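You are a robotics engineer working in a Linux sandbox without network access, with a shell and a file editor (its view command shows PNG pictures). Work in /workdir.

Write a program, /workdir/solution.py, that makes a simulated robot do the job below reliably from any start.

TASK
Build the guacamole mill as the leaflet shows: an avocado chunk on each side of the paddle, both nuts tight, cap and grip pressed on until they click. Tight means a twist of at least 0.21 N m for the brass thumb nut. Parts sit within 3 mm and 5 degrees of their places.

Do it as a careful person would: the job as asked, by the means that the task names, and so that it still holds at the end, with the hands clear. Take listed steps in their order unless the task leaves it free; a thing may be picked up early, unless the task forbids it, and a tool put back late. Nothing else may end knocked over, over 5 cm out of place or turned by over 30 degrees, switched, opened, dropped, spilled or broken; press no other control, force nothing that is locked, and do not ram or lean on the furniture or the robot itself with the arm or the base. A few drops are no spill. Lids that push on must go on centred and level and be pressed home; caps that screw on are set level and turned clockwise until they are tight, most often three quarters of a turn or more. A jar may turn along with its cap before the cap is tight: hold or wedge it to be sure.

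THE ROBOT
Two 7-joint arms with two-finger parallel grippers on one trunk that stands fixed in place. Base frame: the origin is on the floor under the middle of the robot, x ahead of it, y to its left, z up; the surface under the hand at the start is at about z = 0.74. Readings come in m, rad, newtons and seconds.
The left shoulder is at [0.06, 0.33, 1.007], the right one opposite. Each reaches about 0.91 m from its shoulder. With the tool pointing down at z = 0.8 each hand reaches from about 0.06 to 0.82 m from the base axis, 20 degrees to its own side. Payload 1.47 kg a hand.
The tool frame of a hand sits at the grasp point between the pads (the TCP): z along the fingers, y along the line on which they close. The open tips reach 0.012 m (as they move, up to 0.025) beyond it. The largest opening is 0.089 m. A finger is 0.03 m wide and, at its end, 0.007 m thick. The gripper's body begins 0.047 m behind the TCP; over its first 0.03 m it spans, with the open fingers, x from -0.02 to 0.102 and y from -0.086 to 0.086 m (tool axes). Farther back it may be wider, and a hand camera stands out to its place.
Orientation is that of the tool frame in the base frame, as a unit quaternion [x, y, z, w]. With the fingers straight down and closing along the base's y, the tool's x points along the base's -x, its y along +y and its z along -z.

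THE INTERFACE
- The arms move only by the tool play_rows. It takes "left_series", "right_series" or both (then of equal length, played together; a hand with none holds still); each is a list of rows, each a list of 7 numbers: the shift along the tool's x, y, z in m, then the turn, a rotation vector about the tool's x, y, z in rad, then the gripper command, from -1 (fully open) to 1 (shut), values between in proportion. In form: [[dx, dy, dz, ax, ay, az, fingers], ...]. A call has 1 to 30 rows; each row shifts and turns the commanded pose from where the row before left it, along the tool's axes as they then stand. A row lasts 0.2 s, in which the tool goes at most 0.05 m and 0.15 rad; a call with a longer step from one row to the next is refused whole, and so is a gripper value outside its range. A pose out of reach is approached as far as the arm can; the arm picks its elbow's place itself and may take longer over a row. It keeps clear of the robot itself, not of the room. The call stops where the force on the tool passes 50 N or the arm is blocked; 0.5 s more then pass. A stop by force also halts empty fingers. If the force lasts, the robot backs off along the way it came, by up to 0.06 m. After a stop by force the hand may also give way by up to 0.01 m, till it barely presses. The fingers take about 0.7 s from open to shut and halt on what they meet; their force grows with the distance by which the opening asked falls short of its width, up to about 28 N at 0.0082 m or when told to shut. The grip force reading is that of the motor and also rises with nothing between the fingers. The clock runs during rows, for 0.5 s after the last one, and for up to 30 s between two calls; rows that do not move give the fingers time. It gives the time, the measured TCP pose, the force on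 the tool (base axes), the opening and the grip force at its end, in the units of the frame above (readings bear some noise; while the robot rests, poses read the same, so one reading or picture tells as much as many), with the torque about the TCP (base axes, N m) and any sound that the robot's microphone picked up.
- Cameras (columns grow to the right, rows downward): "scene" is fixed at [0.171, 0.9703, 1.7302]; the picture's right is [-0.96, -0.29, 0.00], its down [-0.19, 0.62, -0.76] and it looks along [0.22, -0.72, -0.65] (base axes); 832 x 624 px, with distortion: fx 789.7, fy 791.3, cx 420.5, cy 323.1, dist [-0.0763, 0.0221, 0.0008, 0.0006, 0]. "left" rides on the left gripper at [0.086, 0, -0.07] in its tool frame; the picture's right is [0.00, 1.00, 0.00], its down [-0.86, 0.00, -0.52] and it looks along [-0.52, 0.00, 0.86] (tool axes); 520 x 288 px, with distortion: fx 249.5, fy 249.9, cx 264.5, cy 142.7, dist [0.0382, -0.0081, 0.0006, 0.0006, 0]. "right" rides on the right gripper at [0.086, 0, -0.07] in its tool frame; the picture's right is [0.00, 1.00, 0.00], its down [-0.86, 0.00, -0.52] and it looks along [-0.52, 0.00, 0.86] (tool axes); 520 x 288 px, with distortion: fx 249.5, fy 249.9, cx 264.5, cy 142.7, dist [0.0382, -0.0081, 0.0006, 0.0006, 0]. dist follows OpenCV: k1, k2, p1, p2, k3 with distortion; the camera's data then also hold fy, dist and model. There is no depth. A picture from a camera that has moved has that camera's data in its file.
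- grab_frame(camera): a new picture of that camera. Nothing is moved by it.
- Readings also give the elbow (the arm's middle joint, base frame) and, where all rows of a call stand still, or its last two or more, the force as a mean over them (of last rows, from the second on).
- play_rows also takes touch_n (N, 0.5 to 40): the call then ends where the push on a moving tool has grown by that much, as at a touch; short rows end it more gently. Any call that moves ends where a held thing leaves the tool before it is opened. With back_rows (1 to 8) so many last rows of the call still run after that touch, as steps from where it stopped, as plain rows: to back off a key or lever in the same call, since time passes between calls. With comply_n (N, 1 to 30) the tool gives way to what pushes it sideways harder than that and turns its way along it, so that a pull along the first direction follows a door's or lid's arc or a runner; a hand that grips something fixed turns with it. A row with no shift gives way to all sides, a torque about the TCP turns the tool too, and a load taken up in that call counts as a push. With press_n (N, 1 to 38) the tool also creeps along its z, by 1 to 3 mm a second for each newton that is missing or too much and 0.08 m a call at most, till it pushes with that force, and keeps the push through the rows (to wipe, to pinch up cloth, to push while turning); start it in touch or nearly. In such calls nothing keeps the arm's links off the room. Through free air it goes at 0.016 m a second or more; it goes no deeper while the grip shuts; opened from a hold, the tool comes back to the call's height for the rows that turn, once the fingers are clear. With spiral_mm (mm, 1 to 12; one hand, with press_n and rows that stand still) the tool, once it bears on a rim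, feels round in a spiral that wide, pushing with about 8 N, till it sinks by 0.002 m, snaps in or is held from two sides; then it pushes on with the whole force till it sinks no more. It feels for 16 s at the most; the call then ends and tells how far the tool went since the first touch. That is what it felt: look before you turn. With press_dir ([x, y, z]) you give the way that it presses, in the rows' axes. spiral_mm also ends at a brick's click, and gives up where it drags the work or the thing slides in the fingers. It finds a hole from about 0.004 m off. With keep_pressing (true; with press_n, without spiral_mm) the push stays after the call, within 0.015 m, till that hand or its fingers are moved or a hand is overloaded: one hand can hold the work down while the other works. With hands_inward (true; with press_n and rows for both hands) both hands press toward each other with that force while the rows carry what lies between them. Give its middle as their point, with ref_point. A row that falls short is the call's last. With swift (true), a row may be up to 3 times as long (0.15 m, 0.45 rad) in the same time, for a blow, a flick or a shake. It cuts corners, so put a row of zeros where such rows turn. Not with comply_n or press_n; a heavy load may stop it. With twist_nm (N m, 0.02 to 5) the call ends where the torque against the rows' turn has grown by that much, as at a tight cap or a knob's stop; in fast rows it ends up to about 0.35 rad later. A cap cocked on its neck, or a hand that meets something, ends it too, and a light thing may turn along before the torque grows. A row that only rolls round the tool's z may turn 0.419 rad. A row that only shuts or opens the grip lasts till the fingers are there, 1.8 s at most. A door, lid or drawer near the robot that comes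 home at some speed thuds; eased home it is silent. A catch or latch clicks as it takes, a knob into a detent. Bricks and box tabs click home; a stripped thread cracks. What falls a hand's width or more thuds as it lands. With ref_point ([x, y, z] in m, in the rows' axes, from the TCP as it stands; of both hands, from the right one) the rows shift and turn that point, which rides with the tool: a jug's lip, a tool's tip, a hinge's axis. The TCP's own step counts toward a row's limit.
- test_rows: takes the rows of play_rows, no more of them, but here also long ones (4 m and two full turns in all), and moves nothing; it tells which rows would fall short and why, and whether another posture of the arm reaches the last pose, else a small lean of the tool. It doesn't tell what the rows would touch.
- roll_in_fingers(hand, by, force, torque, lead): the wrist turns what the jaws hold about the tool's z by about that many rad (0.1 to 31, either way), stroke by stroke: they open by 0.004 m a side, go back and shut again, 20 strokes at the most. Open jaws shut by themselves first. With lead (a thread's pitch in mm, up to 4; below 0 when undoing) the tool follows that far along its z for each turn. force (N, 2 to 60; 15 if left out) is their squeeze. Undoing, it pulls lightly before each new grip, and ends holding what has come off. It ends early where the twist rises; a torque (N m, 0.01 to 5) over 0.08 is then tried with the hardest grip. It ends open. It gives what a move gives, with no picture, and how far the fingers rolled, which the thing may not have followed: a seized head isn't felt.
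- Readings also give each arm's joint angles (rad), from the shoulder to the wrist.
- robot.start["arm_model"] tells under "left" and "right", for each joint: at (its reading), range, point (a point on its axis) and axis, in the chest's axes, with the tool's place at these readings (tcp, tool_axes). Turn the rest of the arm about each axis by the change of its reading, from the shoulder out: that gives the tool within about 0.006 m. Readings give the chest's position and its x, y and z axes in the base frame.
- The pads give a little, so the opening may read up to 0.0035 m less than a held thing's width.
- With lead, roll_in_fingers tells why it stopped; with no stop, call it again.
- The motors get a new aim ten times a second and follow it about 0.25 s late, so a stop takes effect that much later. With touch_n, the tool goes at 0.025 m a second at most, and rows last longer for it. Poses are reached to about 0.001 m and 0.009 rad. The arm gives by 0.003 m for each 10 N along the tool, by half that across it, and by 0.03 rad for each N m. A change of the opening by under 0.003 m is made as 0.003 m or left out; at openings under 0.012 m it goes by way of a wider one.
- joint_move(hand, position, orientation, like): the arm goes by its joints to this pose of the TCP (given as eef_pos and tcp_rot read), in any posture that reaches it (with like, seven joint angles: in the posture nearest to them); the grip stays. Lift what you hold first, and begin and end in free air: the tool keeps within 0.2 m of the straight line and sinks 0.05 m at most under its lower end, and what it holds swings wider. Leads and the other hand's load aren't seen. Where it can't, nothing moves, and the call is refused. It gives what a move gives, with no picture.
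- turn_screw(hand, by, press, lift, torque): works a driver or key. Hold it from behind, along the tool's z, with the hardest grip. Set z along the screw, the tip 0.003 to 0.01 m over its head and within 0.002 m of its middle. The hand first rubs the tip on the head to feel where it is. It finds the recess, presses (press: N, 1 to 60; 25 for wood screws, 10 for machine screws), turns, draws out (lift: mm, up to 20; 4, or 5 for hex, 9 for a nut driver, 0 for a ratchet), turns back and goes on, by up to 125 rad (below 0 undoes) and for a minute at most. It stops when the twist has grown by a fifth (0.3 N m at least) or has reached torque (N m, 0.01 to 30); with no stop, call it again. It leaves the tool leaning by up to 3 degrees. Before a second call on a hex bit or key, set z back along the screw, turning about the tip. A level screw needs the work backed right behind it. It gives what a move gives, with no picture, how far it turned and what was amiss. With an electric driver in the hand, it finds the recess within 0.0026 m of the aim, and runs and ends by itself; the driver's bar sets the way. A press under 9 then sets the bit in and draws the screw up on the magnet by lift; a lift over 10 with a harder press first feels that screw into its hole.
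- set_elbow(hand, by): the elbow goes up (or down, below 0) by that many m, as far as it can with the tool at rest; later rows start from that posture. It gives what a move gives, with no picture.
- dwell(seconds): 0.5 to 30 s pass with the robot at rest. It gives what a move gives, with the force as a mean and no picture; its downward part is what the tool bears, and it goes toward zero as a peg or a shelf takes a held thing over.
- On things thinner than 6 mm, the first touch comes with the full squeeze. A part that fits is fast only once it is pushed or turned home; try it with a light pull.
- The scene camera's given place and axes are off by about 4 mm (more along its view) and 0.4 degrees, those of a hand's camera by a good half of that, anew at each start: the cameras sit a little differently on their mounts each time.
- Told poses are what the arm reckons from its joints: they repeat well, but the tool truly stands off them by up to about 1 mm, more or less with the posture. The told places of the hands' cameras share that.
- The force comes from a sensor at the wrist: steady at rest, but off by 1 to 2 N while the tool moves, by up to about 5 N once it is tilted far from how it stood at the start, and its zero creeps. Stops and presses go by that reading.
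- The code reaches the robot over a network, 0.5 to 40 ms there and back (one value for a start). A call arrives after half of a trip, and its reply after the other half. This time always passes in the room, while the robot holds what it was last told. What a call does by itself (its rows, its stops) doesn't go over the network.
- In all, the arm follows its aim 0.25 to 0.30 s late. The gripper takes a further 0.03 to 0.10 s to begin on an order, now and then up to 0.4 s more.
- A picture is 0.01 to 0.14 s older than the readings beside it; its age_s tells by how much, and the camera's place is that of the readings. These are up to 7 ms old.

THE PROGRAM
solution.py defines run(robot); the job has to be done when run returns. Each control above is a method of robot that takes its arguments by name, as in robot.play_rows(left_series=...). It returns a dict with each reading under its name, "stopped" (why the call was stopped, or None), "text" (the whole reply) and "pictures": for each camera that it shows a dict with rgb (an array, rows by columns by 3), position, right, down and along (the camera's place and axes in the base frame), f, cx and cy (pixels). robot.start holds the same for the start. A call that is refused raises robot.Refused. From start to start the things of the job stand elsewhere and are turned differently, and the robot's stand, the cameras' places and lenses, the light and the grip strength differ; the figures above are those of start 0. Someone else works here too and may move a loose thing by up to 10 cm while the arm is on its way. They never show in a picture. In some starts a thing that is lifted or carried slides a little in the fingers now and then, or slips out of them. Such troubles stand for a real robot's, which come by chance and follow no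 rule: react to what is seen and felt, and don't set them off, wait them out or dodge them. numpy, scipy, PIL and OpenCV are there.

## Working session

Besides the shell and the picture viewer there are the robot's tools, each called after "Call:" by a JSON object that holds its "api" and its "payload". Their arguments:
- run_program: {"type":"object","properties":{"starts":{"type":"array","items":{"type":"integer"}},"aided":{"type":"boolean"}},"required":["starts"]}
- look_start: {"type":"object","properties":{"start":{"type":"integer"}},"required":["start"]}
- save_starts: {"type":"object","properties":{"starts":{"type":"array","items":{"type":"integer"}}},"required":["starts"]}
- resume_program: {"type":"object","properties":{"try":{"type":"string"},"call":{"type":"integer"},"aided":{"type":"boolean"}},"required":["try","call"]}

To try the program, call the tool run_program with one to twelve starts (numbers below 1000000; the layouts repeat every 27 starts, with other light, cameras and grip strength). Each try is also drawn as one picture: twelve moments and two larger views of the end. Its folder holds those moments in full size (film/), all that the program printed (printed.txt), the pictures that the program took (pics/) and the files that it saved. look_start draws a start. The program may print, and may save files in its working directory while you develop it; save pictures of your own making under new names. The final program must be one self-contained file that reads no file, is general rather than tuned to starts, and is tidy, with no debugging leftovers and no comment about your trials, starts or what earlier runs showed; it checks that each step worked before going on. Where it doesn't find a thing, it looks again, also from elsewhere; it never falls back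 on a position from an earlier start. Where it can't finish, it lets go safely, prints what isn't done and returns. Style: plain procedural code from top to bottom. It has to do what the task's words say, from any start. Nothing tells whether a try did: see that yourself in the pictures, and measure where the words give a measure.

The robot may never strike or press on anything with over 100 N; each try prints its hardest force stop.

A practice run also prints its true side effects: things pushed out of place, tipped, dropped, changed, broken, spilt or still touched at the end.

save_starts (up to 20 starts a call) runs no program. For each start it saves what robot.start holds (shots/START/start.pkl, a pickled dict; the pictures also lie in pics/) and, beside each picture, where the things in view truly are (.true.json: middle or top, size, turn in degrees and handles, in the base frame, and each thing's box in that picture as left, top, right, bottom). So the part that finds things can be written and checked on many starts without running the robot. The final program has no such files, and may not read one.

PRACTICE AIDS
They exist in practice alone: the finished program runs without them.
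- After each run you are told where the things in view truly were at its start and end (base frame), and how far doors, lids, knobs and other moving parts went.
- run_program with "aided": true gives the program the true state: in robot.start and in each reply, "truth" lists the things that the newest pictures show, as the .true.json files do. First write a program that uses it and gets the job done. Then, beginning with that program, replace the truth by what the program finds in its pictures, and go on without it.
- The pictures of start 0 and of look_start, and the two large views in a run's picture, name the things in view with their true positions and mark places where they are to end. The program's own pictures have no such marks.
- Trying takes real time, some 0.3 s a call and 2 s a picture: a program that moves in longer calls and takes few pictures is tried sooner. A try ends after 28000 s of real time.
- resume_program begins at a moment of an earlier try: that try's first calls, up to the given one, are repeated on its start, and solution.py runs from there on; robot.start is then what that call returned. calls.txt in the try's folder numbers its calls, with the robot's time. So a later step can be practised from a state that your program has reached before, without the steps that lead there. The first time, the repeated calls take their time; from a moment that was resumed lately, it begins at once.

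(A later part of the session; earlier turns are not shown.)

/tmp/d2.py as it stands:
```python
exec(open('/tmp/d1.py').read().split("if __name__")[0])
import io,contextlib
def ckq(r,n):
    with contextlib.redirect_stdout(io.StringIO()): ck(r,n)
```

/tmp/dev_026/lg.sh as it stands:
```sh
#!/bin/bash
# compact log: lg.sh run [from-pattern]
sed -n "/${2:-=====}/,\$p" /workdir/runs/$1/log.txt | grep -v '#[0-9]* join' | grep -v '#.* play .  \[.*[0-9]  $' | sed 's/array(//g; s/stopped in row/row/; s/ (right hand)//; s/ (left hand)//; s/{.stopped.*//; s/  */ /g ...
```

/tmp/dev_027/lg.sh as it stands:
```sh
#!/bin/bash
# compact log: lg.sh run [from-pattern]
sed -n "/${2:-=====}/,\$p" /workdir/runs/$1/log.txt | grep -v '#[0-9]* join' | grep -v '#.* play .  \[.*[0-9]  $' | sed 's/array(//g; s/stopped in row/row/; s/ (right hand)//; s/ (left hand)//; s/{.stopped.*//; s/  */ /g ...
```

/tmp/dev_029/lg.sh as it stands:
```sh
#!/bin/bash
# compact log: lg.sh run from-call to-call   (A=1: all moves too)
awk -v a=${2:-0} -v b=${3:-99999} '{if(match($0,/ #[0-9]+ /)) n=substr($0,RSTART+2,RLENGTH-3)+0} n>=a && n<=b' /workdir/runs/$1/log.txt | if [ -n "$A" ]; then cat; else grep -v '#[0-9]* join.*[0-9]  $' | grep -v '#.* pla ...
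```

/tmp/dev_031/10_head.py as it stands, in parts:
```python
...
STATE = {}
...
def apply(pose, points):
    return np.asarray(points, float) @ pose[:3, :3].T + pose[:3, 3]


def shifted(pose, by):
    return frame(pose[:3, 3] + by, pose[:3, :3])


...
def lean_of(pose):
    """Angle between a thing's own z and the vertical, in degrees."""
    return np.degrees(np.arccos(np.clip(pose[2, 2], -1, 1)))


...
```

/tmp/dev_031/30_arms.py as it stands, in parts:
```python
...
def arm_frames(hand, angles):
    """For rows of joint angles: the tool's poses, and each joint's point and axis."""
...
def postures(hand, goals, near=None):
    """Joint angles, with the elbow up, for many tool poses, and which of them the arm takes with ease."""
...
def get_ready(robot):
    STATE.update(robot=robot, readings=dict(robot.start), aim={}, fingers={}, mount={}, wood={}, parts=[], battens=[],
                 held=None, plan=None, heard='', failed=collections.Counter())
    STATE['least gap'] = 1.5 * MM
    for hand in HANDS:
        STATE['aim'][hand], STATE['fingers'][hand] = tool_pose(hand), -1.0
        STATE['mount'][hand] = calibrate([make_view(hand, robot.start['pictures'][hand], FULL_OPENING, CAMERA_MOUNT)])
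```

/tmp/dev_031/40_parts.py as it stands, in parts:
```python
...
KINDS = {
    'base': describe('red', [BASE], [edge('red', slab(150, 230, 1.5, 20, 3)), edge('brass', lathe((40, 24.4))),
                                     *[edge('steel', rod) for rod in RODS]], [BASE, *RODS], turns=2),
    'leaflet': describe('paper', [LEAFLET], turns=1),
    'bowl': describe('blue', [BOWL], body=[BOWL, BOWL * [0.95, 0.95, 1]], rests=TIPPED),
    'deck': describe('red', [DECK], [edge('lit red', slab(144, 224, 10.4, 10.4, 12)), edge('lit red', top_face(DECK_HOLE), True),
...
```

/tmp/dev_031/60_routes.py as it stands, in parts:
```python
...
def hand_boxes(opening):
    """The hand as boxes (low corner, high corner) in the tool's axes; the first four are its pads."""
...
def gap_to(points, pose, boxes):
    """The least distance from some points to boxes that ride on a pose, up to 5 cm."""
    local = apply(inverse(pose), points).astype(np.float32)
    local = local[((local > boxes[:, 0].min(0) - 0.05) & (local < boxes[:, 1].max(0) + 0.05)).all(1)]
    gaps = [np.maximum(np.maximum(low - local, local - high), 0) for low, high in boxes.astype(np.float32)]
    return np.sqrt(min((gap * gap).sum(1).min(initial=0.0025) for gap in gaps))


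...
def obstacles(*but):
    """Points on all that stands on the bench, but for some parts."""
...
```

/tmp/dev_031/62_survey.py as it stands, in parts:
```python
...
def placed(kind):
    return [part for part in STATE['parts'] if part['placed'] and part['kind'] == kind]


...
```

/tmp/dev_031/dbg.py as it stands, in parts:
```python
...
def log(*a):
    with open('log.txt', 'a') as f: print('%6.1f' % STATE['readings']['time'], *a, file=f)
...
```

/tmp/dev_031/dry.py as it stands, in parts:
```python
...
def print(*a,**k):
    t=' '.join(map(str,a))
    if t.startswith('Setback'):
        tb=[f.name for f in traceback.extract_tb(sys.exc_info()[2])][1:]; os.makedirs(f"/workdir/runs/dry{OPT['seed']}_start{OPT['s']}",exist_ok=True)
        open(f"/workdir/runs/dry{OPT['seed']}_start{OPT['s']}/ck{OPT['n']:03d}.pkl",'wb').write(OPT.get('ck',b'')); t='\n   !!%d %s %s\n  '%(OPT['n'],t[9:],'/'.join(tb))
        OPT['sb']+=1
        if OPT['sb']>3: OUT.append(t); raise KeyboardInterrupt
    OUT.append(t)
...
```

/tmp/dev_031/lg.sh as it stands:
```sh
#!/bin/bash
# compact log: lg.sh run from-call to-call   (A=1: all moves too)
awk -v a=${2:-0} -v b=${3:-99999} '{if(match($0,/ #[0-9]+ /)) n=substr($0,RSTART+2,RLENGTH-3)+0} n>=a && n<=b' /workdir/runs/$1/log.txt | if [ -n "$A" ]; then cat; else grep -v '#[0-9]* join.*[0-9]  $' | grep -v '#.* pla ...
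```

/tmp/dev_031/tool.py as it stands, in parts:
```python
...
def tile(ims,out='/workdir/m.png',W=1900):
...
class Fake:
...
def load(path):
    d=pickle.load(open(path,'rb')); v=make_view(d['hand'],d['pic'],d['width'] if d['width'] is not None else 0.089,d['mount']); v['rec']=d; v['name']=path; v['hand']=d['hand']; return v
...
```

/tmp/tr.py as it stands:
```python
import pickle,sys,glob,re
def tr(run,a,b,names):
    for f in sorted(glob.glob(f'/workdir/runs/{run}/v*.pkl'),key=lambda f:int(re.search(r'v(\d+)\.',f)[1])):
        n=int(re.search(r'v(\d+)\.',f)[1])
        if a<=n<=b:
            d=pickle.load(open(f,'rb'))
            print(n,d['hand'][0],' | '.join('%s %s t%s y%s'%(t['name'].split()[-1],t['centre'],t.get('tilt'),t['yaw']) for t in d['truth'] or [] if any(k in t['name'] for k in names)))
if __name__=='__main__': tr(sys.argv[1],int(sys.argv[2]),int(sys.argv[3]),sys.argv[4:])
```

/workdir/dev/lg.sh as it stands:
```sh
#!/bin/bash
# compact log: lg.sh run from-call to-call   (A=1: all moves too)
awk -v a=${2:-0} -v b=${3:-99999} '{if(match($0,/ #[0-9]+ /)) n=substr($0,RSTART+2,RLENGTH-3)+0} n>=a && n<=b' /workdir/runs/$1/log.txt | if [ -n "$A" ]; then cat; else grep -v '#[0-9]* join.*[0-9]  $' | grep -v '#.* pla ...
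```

```bash
cd /workdir; A=1 W=210 dev/lg.sh 031_start271 403 430; sed -n 410,420p runs/031_start271/calls.txt | cut -c1-400; python3 /tmp/tr.py 031_start271 400 470 "mill base" "bearing bridge" | head -30
```

```text
 707.1 #403 look right
 707.1 measure deck 0.94 [ 0.5648 -0.0424 0.8493] [ 0. -0.0001 0. ] 179.3
 707.1 measure paddle 0.96 [ 0.5669 -0.0436 0.8503] [ 0. 0.0002 -0. ] -1.2
 707.1 measure short spacer 0.47 [0.565 0.0497 0.8613] [ 0.0001 -0.0002 0. ] 44.3
 707.1 measure short spacer 0.69 [ 0.5636 -0.1333 0.8612] [ 0.0003 0.0009 -0. ] 14.3
 707.1 off short spacer 0.0011 0.0
 707.1 ===== bridge checkpoint 403
 709.4 #404 join r [ 0.6478 -0.5038 0.9326] F [-0.7, 0.0, 0.6] T [0.03, -0.05, 0.05] w 0.0285 0.0 
 709.4 #405 look right
 709.4 close look bridge [(0.83, [ 0.6805, -0.5232, 0.747 ]), 0)]
 709.4 way round bridge [ 0.6805 -0.5232 0.747 ] 0 [-0.0001 -0. 1. ] 90 None
 709.4 plan right 1.56 0.041999999999999996 tool lean 0
 712.2 #406 join r [ 0.6804 -0.5237 0.8278] F [-0.6, -0.2, 1.0] T [0.06, -0.07, 0.02] w 0.0285 0.0 
 713.2 #407 play r [ 0.6804 -0.5232 0.8271] F [-0.5, 0.4, 0.7] T [-0.04, -0.08, 0.02] w 0.0417 0.1 
 713.2 #408 look right
 713.2 hover bridge 0.93 [ 0.0001 0.0004 -0. ] 0
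 714.2 #409 play r [ 0.6799 -0.5226 0.8123] F [-0.4, 0.2, 0.7] T [0.0, -0.07, 0.01] w 0.0417 0.1 
 716.2 #410 play r {'touch_n': 4} [ 0.68 -0.5227 0.7864] F [-0.4, -0.1, 0.5] T [0.02, -0.06, 0.02] w 0.0417 0.0 
 718.1 #411 play r {'touch_n': 4} [ 0.6803 -0.5229 0.7665] F [-0.5, 0.2, 0.8] T [-0.01, -0.07, 0.01] w 0.0417 0.0 
 719.3 #412 play r [ 0.6802 -0.5229 0.7665] F [-0.6, 0.2, 0.6] T [-0.01, -0.11, 0.01] w 0.03 27.7 
 719.3 #413 look right
 719.3 in hand 0.72 [-0. -0.0001 0.0004] [0. 0.1 0. ] [0.67]
 720.7 #414 play r [ 0.6802 -0.5229 0.7786] F [-0.4, 0.2, -0.2] T [-0.02, -0.06, 0.01] w 0.03 27.8 
 722.2 #415 play r [ 0.6802 -0.5225 0.8262] F [-0.5, 0.0, -0.5] T [0.01, -0.07, 0.01] w 0.03 28.0 
 724.1 #416 join r [ 0.5654 -0.0412 1.0482] F [-0.7, 0.9, 0.1] T [-0.06, -0.04, 0.03] w 0.0303 28.0 
 725.0 #417 play r [ 0.5674 -0.0441 1.0224] F [-0.3, -0.1, -0.3] T [0.02, -0.04, 0.02] w 0.0303 27.5 
 725.0 #418 look right
 725.0 in hand 0.19 [ 0.0001 0.0002 -0.0004] [-0. -0.9 -0.7] [0.12 0.03 0.02 0.02 0.11]
 725.0 SETBACK the bridge does not sit in the fingers as it should 
 725.0 #419 look right
 725.0 #420 look left
 725.0 #421 look right
 725.0 in hand 0.26 [ 0.0001 -0. -0. ] [ 0. -0.7 -0.5] [ 0.18 0.02 0.02 -0. 0.13]
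 727.4 #422 join r [ 0.6796 -0.5237 0.9769] F [-0.4, -0.2, -0.3] T [0.04, -0.05, 0.01] w 0.0303 28.3 
 734.0 #423 play r {'touch_n': 8} [ 0.6801 -0.5226 0.8328] F [-0.4, 0.0, 0.0] T [0.01, -0.05, 0.01] w 0.03 28.1 
 734.7 #424 play r {'touch_n': 8} [ 0.6804 -0.5225 0.828 ] F [-0.3, 0.2, 0.0] T [-0.01, -0.03, 0.01] w 0.03 28.1 
 736.3 #425 play r [ 0.68 -0.5223 0.7927] F [-0.7, 0.2, -0.5] T [-0.01, -0.1, 0.01] w 0.03 27.4 
 739.0 #426 play r {'touch_n': 4} [ 0.6806 -0.5225 0.7676] F [0.5, 0.0, 2.3] T [0.0, -0.33, -0.02] w 0.03 27.5 
 739.0 height 0.0007 [0.0011 0.0002] False
 740.0 #427 play r [ 0.68 -0.5226 0.7659] F [-0.4, -0.1, 0.5] T [0.02, -0.07, 0.01] w 0.0375 0.1 
 741.5 #428 play r [ 0.6801 -0.5227 0.7865] F [-0.8, 0.2, 0.1] T [-0.02, -0.1, 0.01] w 0.0375 0.0 
 742.7 #429 play r [ 0.68 -0.5225 0.8254] F [-0.9, 0.4, -0.1] T [-0.02, -0.11, 0.02] w 0.0375 0.1 
 742.7 ===== bridge checkpoint 429
 745.4 #430 play r [ 0.6806 -0.5226 1.0505] F [-0.5, -0.1, 0.6] T [0.02, -0.07, 0.02] w 0.0375 0.2 
410 716.2 s play_rows
411 718.1 s play_rows
412 719.3 s play_rows
413 719.3 s grab_frame
414 720.7 s play_rows
415 722.2 s play_rows
416 724.1 s joint_move
417 725.0 s play_rows
418 725.0 s grab_frame
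419 725.1 s grab_frame
420 725.1 s grab_frame
403 r base [0.564, -0.042, 0.852] t0 y-91.0 | bridge [0.68, -0.523, 0.747] t0 y180.0
405 r base [0.564, -0.042, 0.852] t0 y-91.0 | bridge [0.68, -0.523, 0.747] t0 y180.0
408 r base [0.564, -0.042, 0.852] t0 y-91.0 | bridge [0.68, -0.523, 0.747] t0 y180.0
413 r base [0.564, -0.042, 0.852] t0 y-91.0 | bridge [0.68, -0.523, 0.747] t0 y180.0
418 r base [0.547, -0.031, 0.852] t0 y-81.0 | bridge [0.567, -0.037, 1.001] t13 y-90.0
419 r base [0.547, -0.031, 0.852] t0 y-81.0 | bridge [0.567, -0.037, 1.001] t13 y-90.0
420 l base [0.547, -0.031, 0.852] t0 y-81.0 | bridge [0.567, -0.037, 1.001] t13 y-90.0
421 r base [0.547, -0.031, 0.852] t0 y-81.0 | bridge [0.567, -0.037, 1.001] t13 y-90.0
433 r base [0.547, -0.031, 0.852] t0 y-81.0 | bridge [0.688, -0.523, 0.747] t0 y-179.0
435 r base [0.547, -0.031, 0.852] t0 y-81.0 | bridge [0.688, -0.523, 0.747] t0 y-179.0
438 r base [0.547, -0.031, 0.852] t0 y-81.0 | bridge [0.688, -0.523, 0.747] t0 y-179.0
440 r base [0.547, -0.031, 0.852] t0 y-81.0 | bridge [0.688, -0.523, 0.747] t0 y-179.0
442 r base [0.547, -0.031, 0.852] t0 y-81.0 | bridge [0.688, -0.523, 0.747] t0 y-179.0
446 r base [0.547, -0.031, 0.852] t0 y-81.0 | bridge [0.688, -0.523, 0.747] t0 y-179.0
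451 r base [0.547, -0.031, 0.852] t0 y-81.0 | bridge [0.688, -0.523, 0.747] t0 y-179.0
456 r base [0.547, -0.031, 0.852] t0 y-81.0 | bridge [0.546, -0.032, 1.003] t0 y-81.0
```

```bash
cd /workdir; cat > /tmp/e1.py <<'E'
exec(open('/tmp/d2.py').read())
ckq('031_start271',403)
v=load('/workdir/runs/031_start271/v413.pkl'); r=v['rec']
STATE['parts'],STATE['held']=r['parts'],r['held']
start=shifted(v['tool'],Z*0.06)
v2=load('/workdir/runs/031_start271/v418.pkl'); goal=shifted(v2['tool'],Z*0.025)
print(start[:3,3],goal[:3,3], np.degrees(np.arctan2(start[1,0],start[0,0])), np.degrees(np.arctan2(goal[1,0],goal[0,0])))
a0=postures('right',[start])[0][0]; a1=postures('right',[goal])[0][0]
print(a0,a1)
d=pickle.load(open('/workdir/runs/031_start271/ck429.pkl','rb')); print(d['readings']['right_joint angles'], d['readings']['right_eef_pos'])
STATE['readings']['right_width']=0.03
pts=obstacles(STATE['held']['part']); body=KINDS['bridge']['body']
for a in np.linspace(a0,a1,15):
    p=arm_frames('right',a[None])[0][0]; b=apply(p@STATE['held']['pose'],body)
    print(p[:3,3], 'hd %.0f tilt %.0f'%(np.degrees(np.arctan2(p[1,0],p[0,0])),180-lean_of(p)), 'gap %.3f'%cKDTree(pts).query(b)[0].min(), b[:,2].min().round(3))
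E
python3 /tmp/e1.py
```

```text
[ 0.6802 -0.5228  0.8265] [ 0.5676 -0.0444  1.0474] 0.0630104498879103 89.48453338238906
[-0.3015  0.7617  0.      1.3487 -0.0013  1.0318 -0.3019] [ 0.5116  0.3848  0.      1.3063  0.001   1.4567 -1.0503]
[-0.3, 0.742, -0.003, 1.393, 0.009, 0.986, -0.33] [0.68, -0.5225, 0.8254]
[ 0.6802 -0.5228  0.8265] hd 0 tilt 0 gap 0.060 0.8
[ 0.6887 -0.486   0.8429] hd 6 tilt 0 gap 0.064 0.816
[ 0.6944 -0.4488  0.8592] hd 13 tilt 0 gap 0.070 0.833
[ 0.6976 -0.4114  0.8756] hd 19 tilt 0 gap 0.077 0.849
[ 0.698  -0.374   0.8918] hd 26 tilt 0 gap 0.041 0.865
[ 0.6959 -0.3368  0.908 ] hd 32 tilt 0 gap 0.037 0.881
[ 0.6911 -0.3001  0.924 ] hd 38 tilt 0 gap 0.053 0.897
[ 0.6837 -0.264   0.94  ] hd 45 tilt 0 gap 0.071 0.913
[ 0.6738 -0.2287  0.9558] hd 51 tilt 0 gap 0.093 0.929
[ 0.6615 -0.1944  0.9715] hd 58 tilt 0 gap 0.090 0.945
[ 0.6469 -0.1613  0.987 ] hd 64 tilt 0 gap 0.069 0.96
[ 0.6301 -0.1296  1.0024] hd 70 tilt 0 gap 0.050 0.976
[ 0.6112 -0.0995  1.0176] hd 77 tilt 0 gap 0.041 0.991
[ 0.5903 -0.071   1.0326] hd 83 tilt 0 gap 0.029 1.006
[ 0.5676 -0.0444  1.0474] hd 89 tilt 0 gap 0.043 1.021
```

```bash
cd /workdir; cat > /tmp/bm.py <<'E'
import pickle,glob,sys,re,numpy as np
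for run in sorted(glob.glob('/workdir/runs/02[6-9]_*')+glob.glob('/workdir/runs/03*')):
    last=None
    try: L={int(m[1]):m[0] for m in re.finditer(r'#(\d+) .*',open(run+'/log.txt').read())}
    except: continue
    for f in sorted(glob.glob(run+'/v*.pkl')):
        r=pickle.load(open(f,'rb')); n=int(f[-7:-4])
        b=[t for t in r['truth'] or [] if t['name']=='mill base']
        if not b: continue
        b=b[0]; c=np.array(b['centre'])
        if last is not None and (np.linalg.norm(c-last[1])>0.008 or abs((b['yaw']-last[2]+90)%180-90)>4):
            print(run[-12:],last[0],n,r['tag'],'held' if r['held'] else '-',(c-last[1]).round(3),round((b['yaw']-last[2]+90)%180-90), [re.sub(r' F .*','',L[k])[:50] for k in range(last[0]+1,n) if k in L][-3:])
        last=(n,c,b['yaw'])
E
python3 /tmp/bm.py
```

```text
031_start271 413 418 bridge held [-0.017  0.011  0.   ] 10 ['#415 play r  [ 0.6802 -0.5225  0.8262]', '#416 join r  [ 0.5654 -0.0412  1.0482]', '#417 play r  [ 0.5674 -0.0441  1.0224]']
```

```bash
cd /workdir; sed -i "s#glob.glob('/workdir/runs/02\[6-9\]_\*')+glob.glob('/workdir/runs/03\*')#glob.glob(sys.argv[1])#" /tmp/bm.py; python3 /tmp/bm.py '/workdir/runs/0[12]*' 2>&1 | cut -c1-250 | tail -30; ls runs | tr '\n' ' '; cat runs/031_start271/printed.txt
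```

```text
/012_start21 31 38 long spacer held [-0.007  0.003  0.   ] -8 ["#35 play_rows r {'touch_n': 4} [0.5167 0.0935 0.93", "#36 play_rows r {'press_n': 8, 'spiral_mm': 4, 'pr", "#37 play_rows r {'touch_n': 4} [0.5206 0.0942 0.90"]
/025_start84 95 100 long spacer held [0.03  0.027 0.   ] 18 ['#97 play r  [ 0.3959 -0.506   0.8288]', '#98 play r  [ 0.3958 -0.506   0.8544]', '#99 join r  [0.5517 0.056  1.0199]']
/025_start84 154 159 long spacer held [-0.039  0.107  0.035] -9 ['#156 play r  [ 0.3958 -0.5092  0.829 ]', '#157 play r  [ 0.396  -0.5088  0.8547]', '#158 join r  [0.5536 0.0521 1.0238]']
/025_start84 162 172 long spacer - [ 0.004 -0.045 -0.035] -1 ['#169 play r  [ 0.3966 -0.5089  0.8145]', '#170 play r  [ 0.3964 -0.5086  0.8548]', '#171 join r  [ 0.3771 -0.4894  0.8632]']
/025_start84 193 215 long spacer held [-0.008  0.005  0.   ] -5 ["#212 play r {'touch_n': 12} [0.5591 0.0625 0.9518]", "#213 play r {'touch_n': 4} [0.5593 0.063  0.9517]", "#214 play r {'touch_n': 12} [0.5599 0.0634 0.9504]"]
003_start3 004_start4 005_start4 006_start4 007_start3 008_start0 008_start1 008_start11 008_start12 008_start14 008_start2 008_start5 008_start7 009_start1 009_start12 009_start18 009_start9 010_start1 010_start12 011_start27 011_start28 011_start30 011_start31 011_start32 011_start38 011_start41 011_start45 012_start1 012_start10 012_start21 012_start6 013_start1 013_start10 013_start19 013_start6 014_start6 015_start6 016_start6 017_start6 018_start6 019_start6 020_start6 021_start6 022_start6 023_start57 023_start65 023_start68 023_start72 024_start107 024_start81 024_start82 024_start86 024_start88 024_start92 024_start95 024_start97 025_start113 025_start84 025_start93 025_start99 026_start113 026_start140 026_start84 026_start99 027_start108 027_start126 027_start134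 027_start167 029_start56 029_start58 029_start62 029_start67 029_start69 029_start71 029_start74 029_start75 029_start76 029_start77 029_start78 029_start79 030_start217 030_start220 030_start222 030_start223 030_start225 030_start226 030_start229 030_start232 030_start235 030_start237 030_start238 030_start240 031_start271 031_start272 031_start274 031_start276 031_start277 031_start278 031_start279 031_start280 031_start283 031_start285 031_start286 031_start287 dry0_start18 dry0_start22 dry1_start22 dry1_start26 dry1_start5 Setback: the bridge does not sit in the fingers as it should.
The mill is built.
```

```bash
cd /workdir; A=1 W=210 dev/lg.sh 025_start84 93 104;  A=1 W=210 dev/lg.sh 025_start84 153 162; cat > /tmp/e1.py <<'E'
exec(open('/tmp/d2.py').read())
run='025_start84'
get_ready(Fake(3))
for n0,n1,up in ((95,100,0.06),(154,159,0.06)):
  v=at(run,n0); 
  start=shifted(v['tool'],Z*up)
  v2=load(f'/workdir/runs/{run}/v{n1}.pkl'); goal=v2['tool']
  print(start[:3,3],goal[:3,3], np.degrees(np.arctan2(start[1,0],start[0,0])), np.degrees(np.arctan2(goal[1,0],goal[0,0])))
  a0=postures('right',[start])[0][0]; a1=postures('right',[goal])[0][0]
  print(a0,a1, placed('base')[0]['pose'][:3,3])
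  pts=obstacles(STATE['held']['part']); body=KINDS['long spacer']['body']
  for a in np.linspace(a0,a1,15):
    p=arm_frames('right',a[None])[0][0]; b=apply(p@STATE['held']['pose'],body)
    print(p[:3,3], 'hd %.0f tilt %.0f'%(np.degrees(np.arctan2(p[1,0],p[0,0])),180-lean_of(p)), 'gap %.3f'%cKDTree(pts).query(b)[0].min(), b[:,2].min().round(3), 'hand %.3f'%gap_to(pts,p,hand_boxes(0.02)))
E
python3 /tmp/e1.py
```

```text
 149.9 #93 play r {'touch_n': 4} [ 0.3959 -0.5063 0.7691] F [0.0, -0.2, -0.1] T [0.03, -0.01, 0.0] w 0.0416 0.0 
 151.0 #94 play r [ 0.3958 -0.5063 0.769 ] F [-0.1, -0.1, 0.1] T [0.03, -0.02, 0.0] w 0.0187 24.8 
 151.0 #95 look right
 151.0 in hand 0.72 [-0.0008 0.0001 -0.0002] [ 0.0115 -0.1046 -0.0322]
 152.4 #96 play r [ 0.3961 -0.5062 0.781 ] F [0.0, -0.2, -0.1] T [0.05, -0.01, 0.0] w 0.0187 24.9 
 153.7 #97 play r [ 0.3959 -0.506 0.8288] F [0.0, 0.1, -0.2] T [-0.01, -0.02, 0.0] w 0.0187 24.6 
 155.1 #98 play r [ 0.3958 -0.506 0.8544] F [-0.2, -0.3, -0.1] T [0.05, -0.03, 0.01] w 0.0185 25.4 
 159.3 #99 join r [0.5517 0.056 1.0199] F [-0.2, -0.5, -0.2] T [0.04, -0.02, 0.05] w 0.0185 25.1 
 159.3 #100 look right
 159.3 in hand 0.19 [-0.0002 -0.0001 -0.0003] [ 0.0257 0.3442 -0.0125]
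 159.3 in hand 0.32 [-0.0036 -0.0002 0.0024] [-0.122 5.5656 0.0217]
 160.5 #101 play r [0.5519 0.0557 1.044 ] F [-0.2, -0.7, -0.6] T [0.0, -0.07, 0.08] w 0.0185 25.2 
 161.7 #102 join r [0.5477 0.0522 1.0403] F [-0.1, -0.4, -0.2] T [0.01, -0.03, 0.05] w 0.0185 25.2 
 162.6 #103 play r [0.5475 0.0519 1.0153] F [-0.2, -0.5, -0.1] T [0.03, -0.01, 0.07] w 0.0185 25.0 
 162.6 #104 look right
 162.6 in hand 0.25 [-0.0002 -0.0001 0.0001] [-0.0988 0.306 0.0085]
 162.6 in hand 0.25 [-0.0002 -0. 0.0002] [-0.1038 0.5569 0.0197]
 262.3 #153 play r [ 0.3959 -0.5094 0.769 ] F [0.1, -0.3, -0.1] T [0.05, -0.01, 0.01] w 0.0185 25.3 
 262.3 #154 look right
 262.3 in hand 0.66 [-0.0008 0.0002 -0.0001] [ 0.0088 0.2326 -0.1998]
 263.7 #155 play r [ 0.396 -0.5093 0.7809] F [-0.1, -0.1, -0.3] T [0.01, -0.02, 0.0] w 0.0185 24.8 
 265.0 #156 play r [ 0.3958 -0.5092 0.829 ] F [0.1, -0.3, -0.2] T [0.04, 0.01, 0.01] w 0.0185 25.4 
 266.4 #157 play r [ 0.396 -0.5088 0.8547] F [0.0, -0.3, -0.2] T [0.05, -0.02, 0.0] w 0.0185 24.8 
 270.6 #158 join r [0.5536 0.0521 1.0238] F [1.5, -6.1, 6.1] T [-0.16, -0.07, -0.02] w 0.0185 24.6 
 270.6 #159 look right
 270.6 in hand 0.01 [0. 0. 0.0002] [-0.0026 -0.0306 0.0004]
 270.6 in hand 0.09 [-0.0011 0. -0.0042] [-0.0247 1.675 0.0014]
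 270.6 SETBACK the long spacer does not sit in the fingers as it should
 270.6 #160 look right
 270.6 #161 look left
 270.6 #162 look right
 270.6 in hand 0.01 [0. 0. 0.0001] [ 0.0042 -0.0115 0.0006]
 270.6 in hand 0.09 [-0.0011 0. -0.0044] [-0.0161 1.6975 0.0033]
[ 0.3957 -0.506   0.8286] [0.5513 0.056  1.0196] -91.34826190640834 134.3746897986291
[-0.4042 -0.0946  0.      2.6251 -0.4575  0.563   1.5735] [ 1.0841  1.8098  0.     -0.5576 -1.3971  1.9361 -1.8142] [ 0.5654 -0.0498  0.7518]
[ 0.3957 -0.506   0.8286] hd -91 tilt 15 gap 0.047 0.799 hand 0.043
[ 0.4675 -0.5031  0.8506] hd -69 tilt 19 gap 0.009 0.82 hand 0.020
[ 0.5386 -0.488   0.871 ] hd -46 tilt 24 gap 0.051 0.84 hand 0.049
[ 0.6061 -0.4607  0.8901] hd -25 tilt 29 gap 0.098 0.86 hand 0.050
[ 0.6671 -0.4219  0.9081] hd -5 tilt 34 gap 0.081 0.881 hand 0.050
[ 0.7187 -0.3727  0.9254] hd 12 tilt 39 gap 0.100 0.896 hand 0.050
[ 0.7583 -0.3153  0.9418] hd 27 tilt 45 gap 0.128 0.908 hand 0.050
[ 0.7836 -0.2524  0.9576] hd 39 tilt 50 gap 0.076 0.919 hand 0.027
[ 0.7932 -0.1872  0.9723] hd 49 tilt 55 gap 0.019 0.929 hand 0.033
[ 0.7864 -0.1234  0.9859] hd 58 tilt 60 gap 0.025 0.939 hand 0.050
[ 0.7636 -0.0648  0.9978] hd 66 tilt 65 gap 0.053 0.948 hand 0.050
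[ 0.7261 -0.0148  1.0077] hd 74 tilt 68 gap 0.092 0.956 hand 0.050
[0.6761 0.0235 1.0149] hd 85 tilt 71 gap 0.122 0.963 hand 0.050
[0.6166 0.0476 1.019 ] hd 104 tilt 74 gap 0.058 0.968 hand 0.050
[0.5513 0.056  1.0196] hd 134 tilt 75 gap 0.020 0.97 hand 0.048
[ 0.3959 -0.5088  0.8289] [0.5533 0.0518 1.0234] -91.86360332580396 135.42955640859833
[-0.4111 -0.0913  0.      2.6211 -0.4581  0.5619  1.5758] [ 1.0793  1.8138  0.     -0.56   -1.4185  1.9344 -1.8261] [ 0.5654 -0.0498  0.7518]
[ 0.3959 -0.5088  0.8289] hd -92 tilt 15 gap 0.048 0.799 hand 0.044
[ 0.4678 -0.5063  0.8507] hd -69 tilt 19 gap 0.011 0.82 hand 0.022
[ 0.539  -0.4917  0.871 ] hd -47 tilt 24 gap 0.052 0.84 hand 0.050
[ 0.6067 -0.4648  0.8901] hd -25 tilt 29 gap 0.100 0.861 hand 0.050
[ 0.6681 -0.4263  0.9082] hd -5 tilt 34 gap 0.083 0.881 hand 0.050
[ 0.72   -0.3774  0.9255] hd 12 tilt 40 gap 0.101 0.896 hand 0.050
[ 0.76   -0.3202  0.9422] hd 27 tilt 45 gap 0.129 0.909 hand 0.050
[ 0.7857 -0.2573  0.9582] hd 39 tilt 51 gap 0.081 0.92 hand 0.025
[ 0.7956 -0.1921  0.9734] hd 49 tilt 56 gap 0.021 0.93 hand 0.030
[ 0.7891 -0.1282  0.9874] hd 57 tilt 61 gap 0.024 0.94 hand 0.049
[ 0.7664 -0.0694  0.9998] hd 65 tilt 65 gap 0.052 0.95 hand 0.050
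[ 0.7289 -0.0192  1.0101] hd 73 tilt 69 gap 0.091 0.959 hand 0.050
[0.6787 0.0192 1.0178] hd 84 tilt 72 gap 0.126 0.966 hand 0.050
[0.619  0.0434 1.0224] hd 103 tilt 75 gap 0.062 0.971 hand 0.050
[0.5533 0.0518 1.0234] hd 135 tilt 76 gap 0.023 0.974 hand 0.050
```

```bash
cd /workdir; ls -la runs/031_start271/film | head -20; python3 -c "
from PIL import Image; import glob
for f in sorted(glob.glob('runs/031_start271/film/*.png'))[:3]: print(f, Image.open(f).size)"; grep -c "" runs/031_start271/calls.txt; grep -h "join.*REFUSED" runs/03*/log.txt | cut -c1-250 | head
```

```text
total 2928
drwxr-xr-x 2 agent agent   4096 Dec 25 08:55 .
drwxr-xr-x 4 agent agent   4096 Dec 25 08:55 ..
-rw-r--r-- 1 agent agent 275954 Jan  1  1970 00_0s.png
-rw-r--r-- 1 agent agent 250066 Jan  1  1970 01_45s.png
-rw-r--r-- 1 agent agent 256412 Jan  1  1970 02_97s.png
-rw-r--r-- 1 agent agent 245618 Jan  1  1970 03_141s.png
-rw-r--r-- 1 agent agent 239619 Jan  1  1970 04_228s.png
-rw-r--r-- 1 agent agent 240152 Jan  1  1970 05_320s.png
-rw-r--r-- 1 agent agent 258790 Jan  1  1970 06_492s.png
-rw-r--r-- 1 agent agent 261922 Jan  1  1970 07_677s.png
-rw-r--r-- 1 agent agent 231223 Jan  1  1970 08_835s.png
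-rw-r--r-- 1 agent agent 242505 Jan  1  1970 09_1020s.png
-rw-r--r-- 1 agent agent 224087 Jan  1  1970 10_1336s.png
-rw-r--r-- 1 agent agent 237880 Jan  1  1970 11_1486s.png
runs/031_start271/film/00_0s.png (640, 400)
runs/031_start271/film/01_45s.png (640, 400)
runs/031_start271/film/02_97s.png (640, 400)
699
 195.0 #94 joint_move REFUSED the robot refused a call: it found no way there; nothing moved
 524.1 #254 joint_move REFUSED the robot refused a call: it found no way there; nothing moved
 893.5 #441 joint_move REFUSED the robot refused a call: it found no way there; nothing moved
 172.4 #82 joint_move REFUSED the robot refused a call: it found no way there; nothing moved
1575.2 #750 joint_move REFUSED the robot refused a call: it found no way there; nothing moved
 306.0 #157 joint_move REFUSED the robot refused a call: it found no way there; nothing moved
 666.9 #347 joint_move REFUSED the robot refused a call: it found no way there; nothing moved
1890.7 #906 joint_move REFUSED the robot refused a call: it found no way there; nothing moved
 752.5 #412 joint_move REFUSED the robot refused a call: it found no way there; nothing moved
```

```bash
cd /workdir; python3 - <<'E'
import pickle
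for n in (403,413,418,420,433,456):
    r=pickle.load(open(f'runs/031_start271/v{n}.pkl','rb'))
    print(n,' | '.join('%s %s t%.0f y%.0f'%(t['name'].split()[-1],t['centre'],t['tilt'],t['yaw']) for t in r['truth'] if t['name'] in ('mill leaflet','mashing paddle','steel hopper','hopper deck','short spacer','bearing bridge','peeled avocado chunk','little blue bowl')))
E
cat > /tmp/e2.py <<'E'
exec(open('/tmp/d2.py').read())
tile([pic('031_start271',n,1.6,False) for n in (413,418,420)])
E
python3 /tmp/e2.py
```

```text
403 bowl [0.566, -0.043, 0.802] t0 y-16 | spacer [0.563, -0.134, 0.891] t0 y-145 | spacer [0.565, 0.05, 0.891] t0 y16 | deck [0.565, -0.043, 0.855] t0 y89 | hopper [0.565, -0.044, 0.876] t0 y-108 | paddle [0.567, -0.044, 0.914] t0 y-91 | chunk [0.593, -0.043, 0.864] t0 y-90 | chunk [0.538, -0.044, 0.864] t0 y90 | bridge [0.68, -0.523, 0.747] t0 y180
413 bowl [0.566, -0.043, 0.802] t0 y-16 | spacer [0.563, -0.134, 0.891] t0 y-145 | spacer [0.565, 0.05, 0.891] t0 y16 | deck [0.565, -0.043, 0.855] t0 y89 | hopper [0.565, -0.044, 0.876] t0 y-108 | paddle [0.567, -0.044, 0.914] t0 y-91 | chunk [0.593, -0.043, 0.864] t0 y-90 | chunk [0.538, -0.044, 0.864] t0 y90 | bridge [0.68, -0.523, 0.747] t0 y180
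418 bowl [0.545, -0.031, 0.802] t0 y-5 | spacer [0.561, -0.122, 0.891] t0 y-120 | spacer [0.533, 0.06, 0.891] t0 y19 | deck [0.547, -0.031, 0.855] t0 y99 | hopper [0.548, -0.03, 0.876] t0 y-89 | paddle [0.549, -0.029, 0.914] t0 y-89 | chunk [0.579, -0.017, 0.864] t0 y-59 | chunk [0.518, -0.035, 0.864] t0 y85 | bridge [0.567, -0.037, 1.001] t13 y-90
420 bowl [0.545, -0.031, 0.802] t0 y-5 | spacer [0.561, -0.122, 0.891] t0 y-120 | spacer [0.533, 0.059, 0.891] t0 y18 | deck [0.547, -0.031, 0.855] t0 y99 | hopper [0.547, -0.03, 0.876] t0 y-89 | paddle [0.548, -0.029, 0.914] t0 y-89 | chunk [0.579, -0.017, 0.864] t0 y-59 | chunk [0.518, -0.035, 0.864] t0 y85 | bridge [0.567, -0.037, 1.001] t13 y-90
433 bowl [0.546, -0.031, 0.802] t0 y-5 | spacer [0.561, -0.122, 0.891] t1 y-131 | spacer [0.533, 0.06, 0.891] t0 y21 | deck [0.547, -0.031, 0.855] t1 y99 | hopper [0.546, -0.031, 0.876] t1 y-90 | paddle [0.545, -0.031, 0.914] t1 y-84 | chunk [0.574, -0.027, 0.864] t1 y-74 | chunk [0.512, -0.028, 0.865] t1 y84 | bridge [0.688, -0.523, 0.747] t0 y-179
456 bowl [0.546, -0.031, 0.802] t0 y-5 | spacer [0.561, -0.122, 0.891] t1 y-131 | spacer [0.533, 0.06, 0.891] t0 y21 | deck [0.547, -0.031, 0.855] t1 y99 | hopper [0.546, -0.031, 0.876] t1 y-90 | paddle [0.545, -0.031, 0.914] t1 y-84 | chunk [0.574, -0.027, 0.864] t1 y-74 | chunk [0.512, -0.028, 0.865] t1 y84 | bridge [0.546, -0.032, 1.003] t0 y-81
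```

View /workdir/m.png

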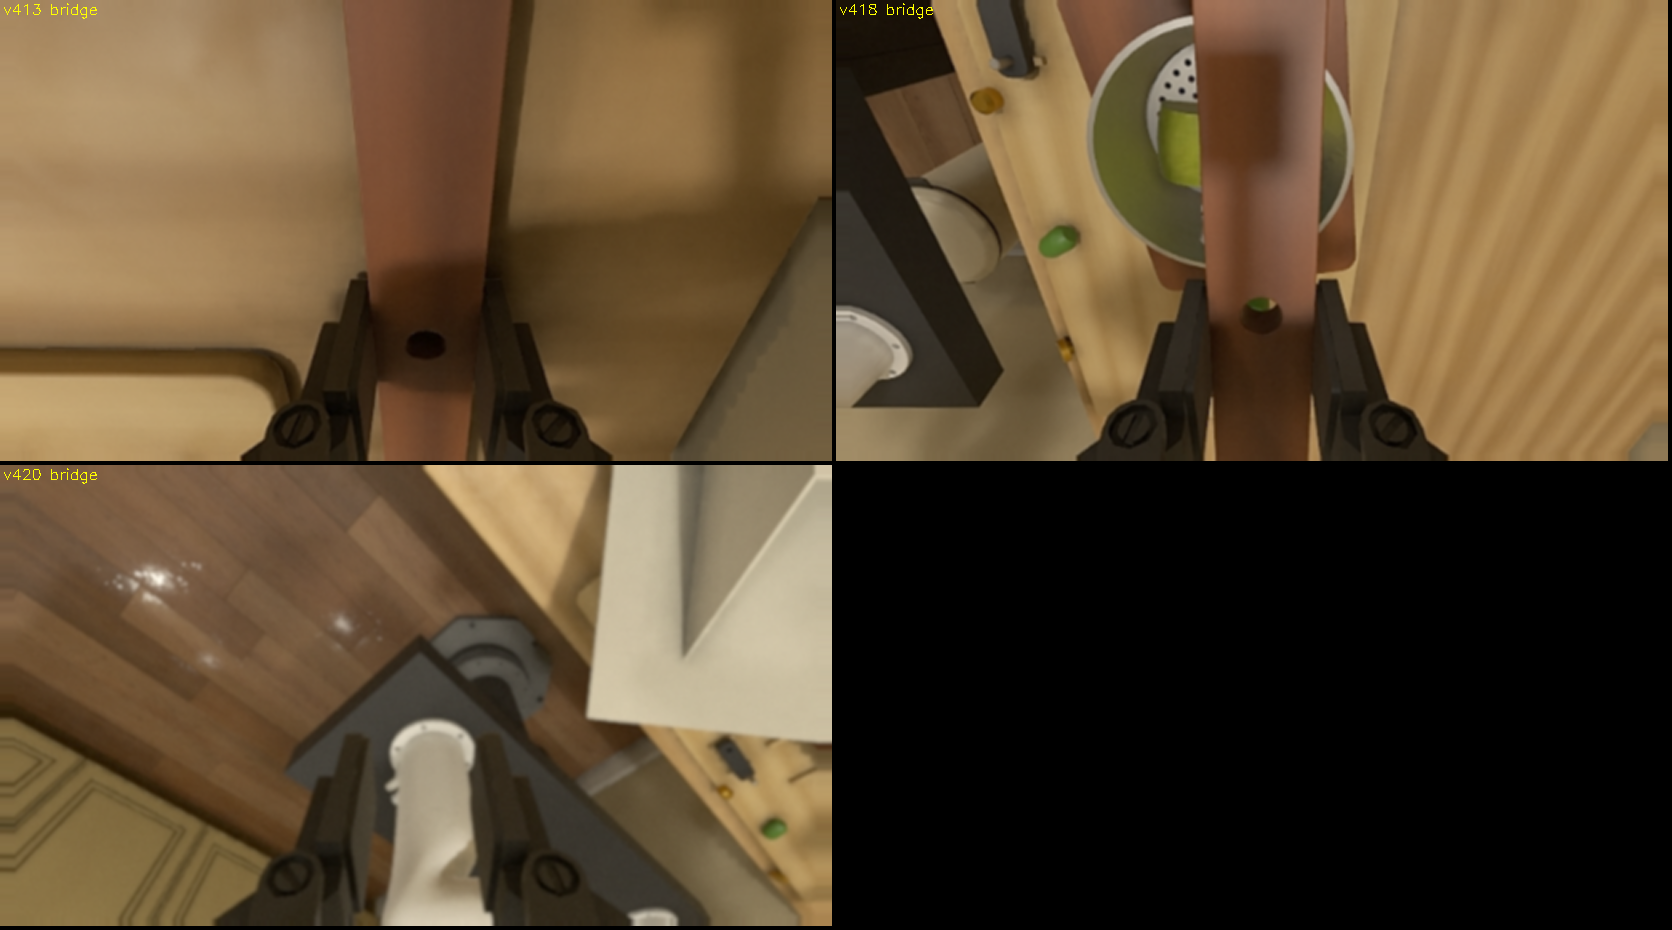

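```bash
cd /workdir; cat > /tmp/bm2.py <<'E'
import pickle,glob,sys,re,numpy as np
for run in sorted(glob.glob(sys.argv[1])):
    last=None; seen={}
    for f in sorted(glob.glob(run+'/v*.pkl')):
        r=pickle.load(open(f,'rb')); n=int(f[-7:-4])
        by={}
        for t in r['truth'] or []: by.setdefault(t['name'],[]).append(t)
        held=r['held']['part']['kind'] if r['held'] else None
        for name,ts in by.items():
            if len(ts)!=1 or name.split()[-1] in ('spacer','nut','chunk'): continue
            t=ts[0]; c=np.array(t['centre'])
            if name in seen:
                m,c0,y0,h0=seen[name]
                k=name.split()[-1].replace('disc','sieve')
                if np.linalg.norm(c-c0)>0.012 and k not in (held,h0) and abs(c[2]-c0[2])<0.015:
                    print(run[-12:],m,n,r['tag'],held,name,(c-c0).round(3),'%.3f'%np.linalg.norm(c-c0),round((t['yaw']-y0+180)%360-180))
            seen[name]=(n,c,t['yaw'],held)
E
python3 /tmp/bm2.py '/workdir/runs/0[23]*' | cut -c1-130; grep -c "in hand" runs/031_start271/log.txt; grep "in hand" runs/031_start271/log.txt | cut -c1-100
```

```text
42
  71.7 in hand 0.72 [ 0.0005 -0.0007 -0.0002] [-0.5 -0.4  0. ] [0.58]
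  79.5 in hand 0.75 [ 0.0002  0.0002 -0.0001] [ 0.1 -0.2 -0. ] [0.59 0.5  0.29 0.21 0.53]
 122.7 in hand 0.74 [ 0.0007 -0.0004  0.0001] [-0.3 -0.6 -0. ] [0.7]
 130.2 in hand 0.67 [-0.      0.     -0.0002] [-0. -0.  0.] [0.64 0.56 0.46 0.17 0.56]
 176.3 in hand 0.52 [ 0.0009 -0.0007 -0.0012] [-0.8 -0.7  0. ] [0.38]
 192.2 in hand 0.53 [ 0.0002 -0.      0.    ] [-0.  -0.3 -0.1] [0.49 0.43 0.4  0.24 0.4 ]
 257.5 in hand 0.64 [-0.0002 -0.     -0.0015] [ 0.   0.7 -0. ] [0.48]
 268.6 in hand 0.86 [ 0.     -0.      0.0001] [ 0.  -0.1  0.1] [0.58 0.51 0.51 0.28 0.51]
 304.6 in hand 0.87 [-0.0004  0.0006 -0.0012] [-0.2 -0.2 -0.3] [0.73]
 313.2 in hand 0.71 [ 0.0002  0.     -0.0001] [ 0.3 -0.   0.2] [0.64 0.56 0.53 0.05 0.56]
 356.9 in hand 0.77 [ 0.0003  0.0004 -0.0008] [-0.2 -0.3 -0. ] [0.6]
 368.1 in hand 0.61 [-0.      0.0008 -0.0006] [ 0.7 -0.  -0. ] [0.43 0.32 0.17 0.04 0.35]
 409.4 in hand 0.81 [ 0.0004 -0.0001  0.0006] [-0.   0.7  0. ] [0.62]
 420.3 in hand 0.75 [ 0.0001 -0.     -0.0002] [-0. -0.  0.] [ 0.62  0.54  0.51 -0.    0.54]
 464.2 in hand 0.81 [ 0.0007 -0.0005  0.    ] [-0.3 -0.4 -0.1] [0.62]
 474.3 in hand 0.81 [ 0.0002  0.0003 -0.0002] [ 0.2 -0.2 -0.1] [0.62 0.52 0.5  0.46 0.52]
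 523.0 in hand 0.29 [0.     0.0005 0.0003] [ 0.3 -0.1 -0.2] [0.14]
 534.4 in hand 0.88 [-0.0001  0.0001 -0.0004] [ 0.1 -0.1  0.1] [ 0.53  0.46  0.28 -0.01  0.51]
 578.4 in hand 0.42 [0.     0.0004 0.0001] [ 0.2 -0.1 -0.1] [0.2]
 592.1 in hand 0.89 [ 0.      0.0001 -0.0004] [ 0.2 -0.2  0.1] [ 0.55  0.44  0.03 -0.01  0.47]
 635.6 in hand 0.82 [ 0.0004 -0.     -0.0002] [ 0.  -0.4 -0. ] [0.56]
 647.9 in hand 0.86 [ 0.0001  0.0001 -0.    ] [ 0.  -0.1 -0. ] [0.71 0.63 0.59 0.27 0.65]
 682.0 in hand 0.88 [ 0.0005  0.0001 -0.0001] [ 0.1 -0.5 -0. ] [0.78]
 690.3 in hand 0.9 [ 0.0002 -0.0002  0.0001] [-0.2 -0.2  0. ] [0.85 0.76 0.45 0.14 0.77]
 719.3 in hand 0.72 [-0.     -0.0001  0.0004] [0.  0.1 0. ] [0.67]
 725.0 in hand 0.19 [ 0.0001  0.0002 -0.0004] [-0.  -0.9 -0.7] [0.12 0.03 0.02 0.02 0.11]
 725.0 in hand 0.26 [ 0.0001 -0.     -0.    ] [ 0.  -0.7 -0.5] [ 0.18  0.02  0.02 -0.    0.13]
 779.9 in hand 0.73 [-0.     -0.0001  0.0002] [ 0.   0.2 -0.1] [0.69]
 785.6 in hand 0.52 [-0.      0.     -0.0001] [ 0.  -0.1 -0.1] [0.44 0.37 0.34 0.13 0.38]
 825.7 in hand 0.86 [ 0.0001 -0.0001 -0.0001] [-0.   0.1  0. ] [0.59]
 836.8 in hand 0.81 [ 0.      0.     -0.0001] [-0.1  0.4 -0. ] [ 0.58  0.49 -0.02 -0.08  0.56]
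1034.1 in hand 0.78 [-0.     -0.     -0.0015] [-0.   0.1 -0. ] [0.51]
1049.3 in hand 0.71 [ 0.0001 -0.      0.0002] [-0.  -0.3  0. ] [0.54 0.4  0.4  0.32 0.47]
1101.1 in hand 0.8 [ 0.0001 -0.0001 -0.0004] [-0.1  0.  -0. ] [0.51]
1110.5 in hand 1.0 [0.     0.     0.0001] [ 0.   0.6 -0. ] [ 0.72  0.65  0.63 -0.08  0.72]
1299.9 in hand 0.62 [-0.     -0.0002 -0.0004] [-0.   0.3  0.2] [0.41]
1305.8 in hand 0.65 [-0.      0.     -0.0002] [-0.  -0.1 -0.1] [ 0.48  0.39  0.36 -0.07  0.4 ]
1366.1 in hand 0.85 [-0.0001  0.     -0.0007] [ 0.  0. -0.] [0.74]
1372.5 in hand 0.81 [-0.0001  0.      0.0001] [0.  0.2 0. ] [ 0.73  0.66  0.16 -0.06  0.68]
1426.5 in hand 0.82 [-0.0003  0.     -0.0017] [ 0.   0.1 -0. ] [0.55]
1435.2 in hand 0.87 [ 0.0008 -0.0001 -0.0004] [ 0.1 -5.6 -0. ] [ 0.59  0.53  0.24 -0.08  0.67]
1436.6 in hand 0.85 [ 0.      0.     -0.0001] [-0.1 -0.1  0. ] [ 0.72  0.67  0.43 -0.08  0.66]Traceback (most recent call last):
  File "/tmp/bm2.py", line 17, in <module>
    seen[name]=(n,c,t['yaw'],held)
                    ~^^^^^^^
KeyError: 'yaw'
```

```bash
cd /workdir; sed -i "s/            if len(ts)!=1 or/            if len(ts)!=1 or 'yaw' not in ts[0] or/" /tmp/bm2.py; python3 /tmp/bm2.py '/workdir/runs/0[23]*' | cut -c1-130 | head -50
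```

```text
025_start113 251 257 sieve None sieve disc [0.023 0.076 0.   ] 0.079 2
/025_start84 95 100 long spacer long spacer mill base [0.03  0.027 0.   ] 0.040 18
/025_start84 154 159 long spacer long spacer hopper deck [-0.006  0.038  0.   ] 0.038 8
026_start140 202 205 hopper None steel hopper [ 0.051 -0.056  0.   ] 0.076 1
026_start140 652 690 cap cap black crank [-0.011  0.004  0.003] 0.012 -21
/026_start99 97 1 chunk None bearing bridge [ 0.105 -0.261 -0.009] 0.281 -90
/026_start99 9 101 bowl None bearing bridge [-0.105  0.261  0.009] 0.281 90
/026_start99 101 14 chunk chunk bearing bridge [ 0.105 -0.261 -0.009] 0.281 -90
/026_start99 59 106 bowl bowl bearing bridge [-0.105  0.261  0.009] 0.281 90
/026_start99 106 64 chunk chunk bearing bridge [ 0.105 -0.261 -0.009] 0.281 -90
/026_start99 102 113 bowl bowl bearing bridge [-0.105  0.261  0.009] 0.281 90
027_start134 91 97 bowl None little blue bowl [-0.015 -0.06   0.   ] 0.062 -2
030_start237 413 423 test bridge None steel hopper [ 0.028 -0.002  0.004] 0.028 -2
031_start271 413 418 bridge bridge mill base [-0.017  0.011  0.   ] 0.020 10
031_start271 413 418 bridge bridge little blue bowl [-0.021  0.012  0.   ] 0.024 11
031_start271 413 418 bridge bridge hopper deck [-0.018  0.012  0.   ] 0.022 10
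031_start271 413 418 bridge bridge steel hopper [-0.017  0.014  0.   ] 0.022 19
031_start271 413 418 bridge bridge sieve disc [-0.018  0.015  0.   ] 0.023 10
031_start271 413 418 bridge bridge mashing paddle [-0.018  0.015  0.   ] 0.023 2
031_start272 92 95 bowl None little blue bowl [-0.045  0.039  0.   ] 0.060 -2
031_start280 727 732 crank None black crank [-0.014  0.    -0.002] 0.014 -20
031_start283 86 89 bowl None little blue bowl [-0.018 -0.05   0.   ] 0.053 1
031_start285 97 225 deck None brass shaft cap [-0.069  0.071  0.   ] 0.099 0
```

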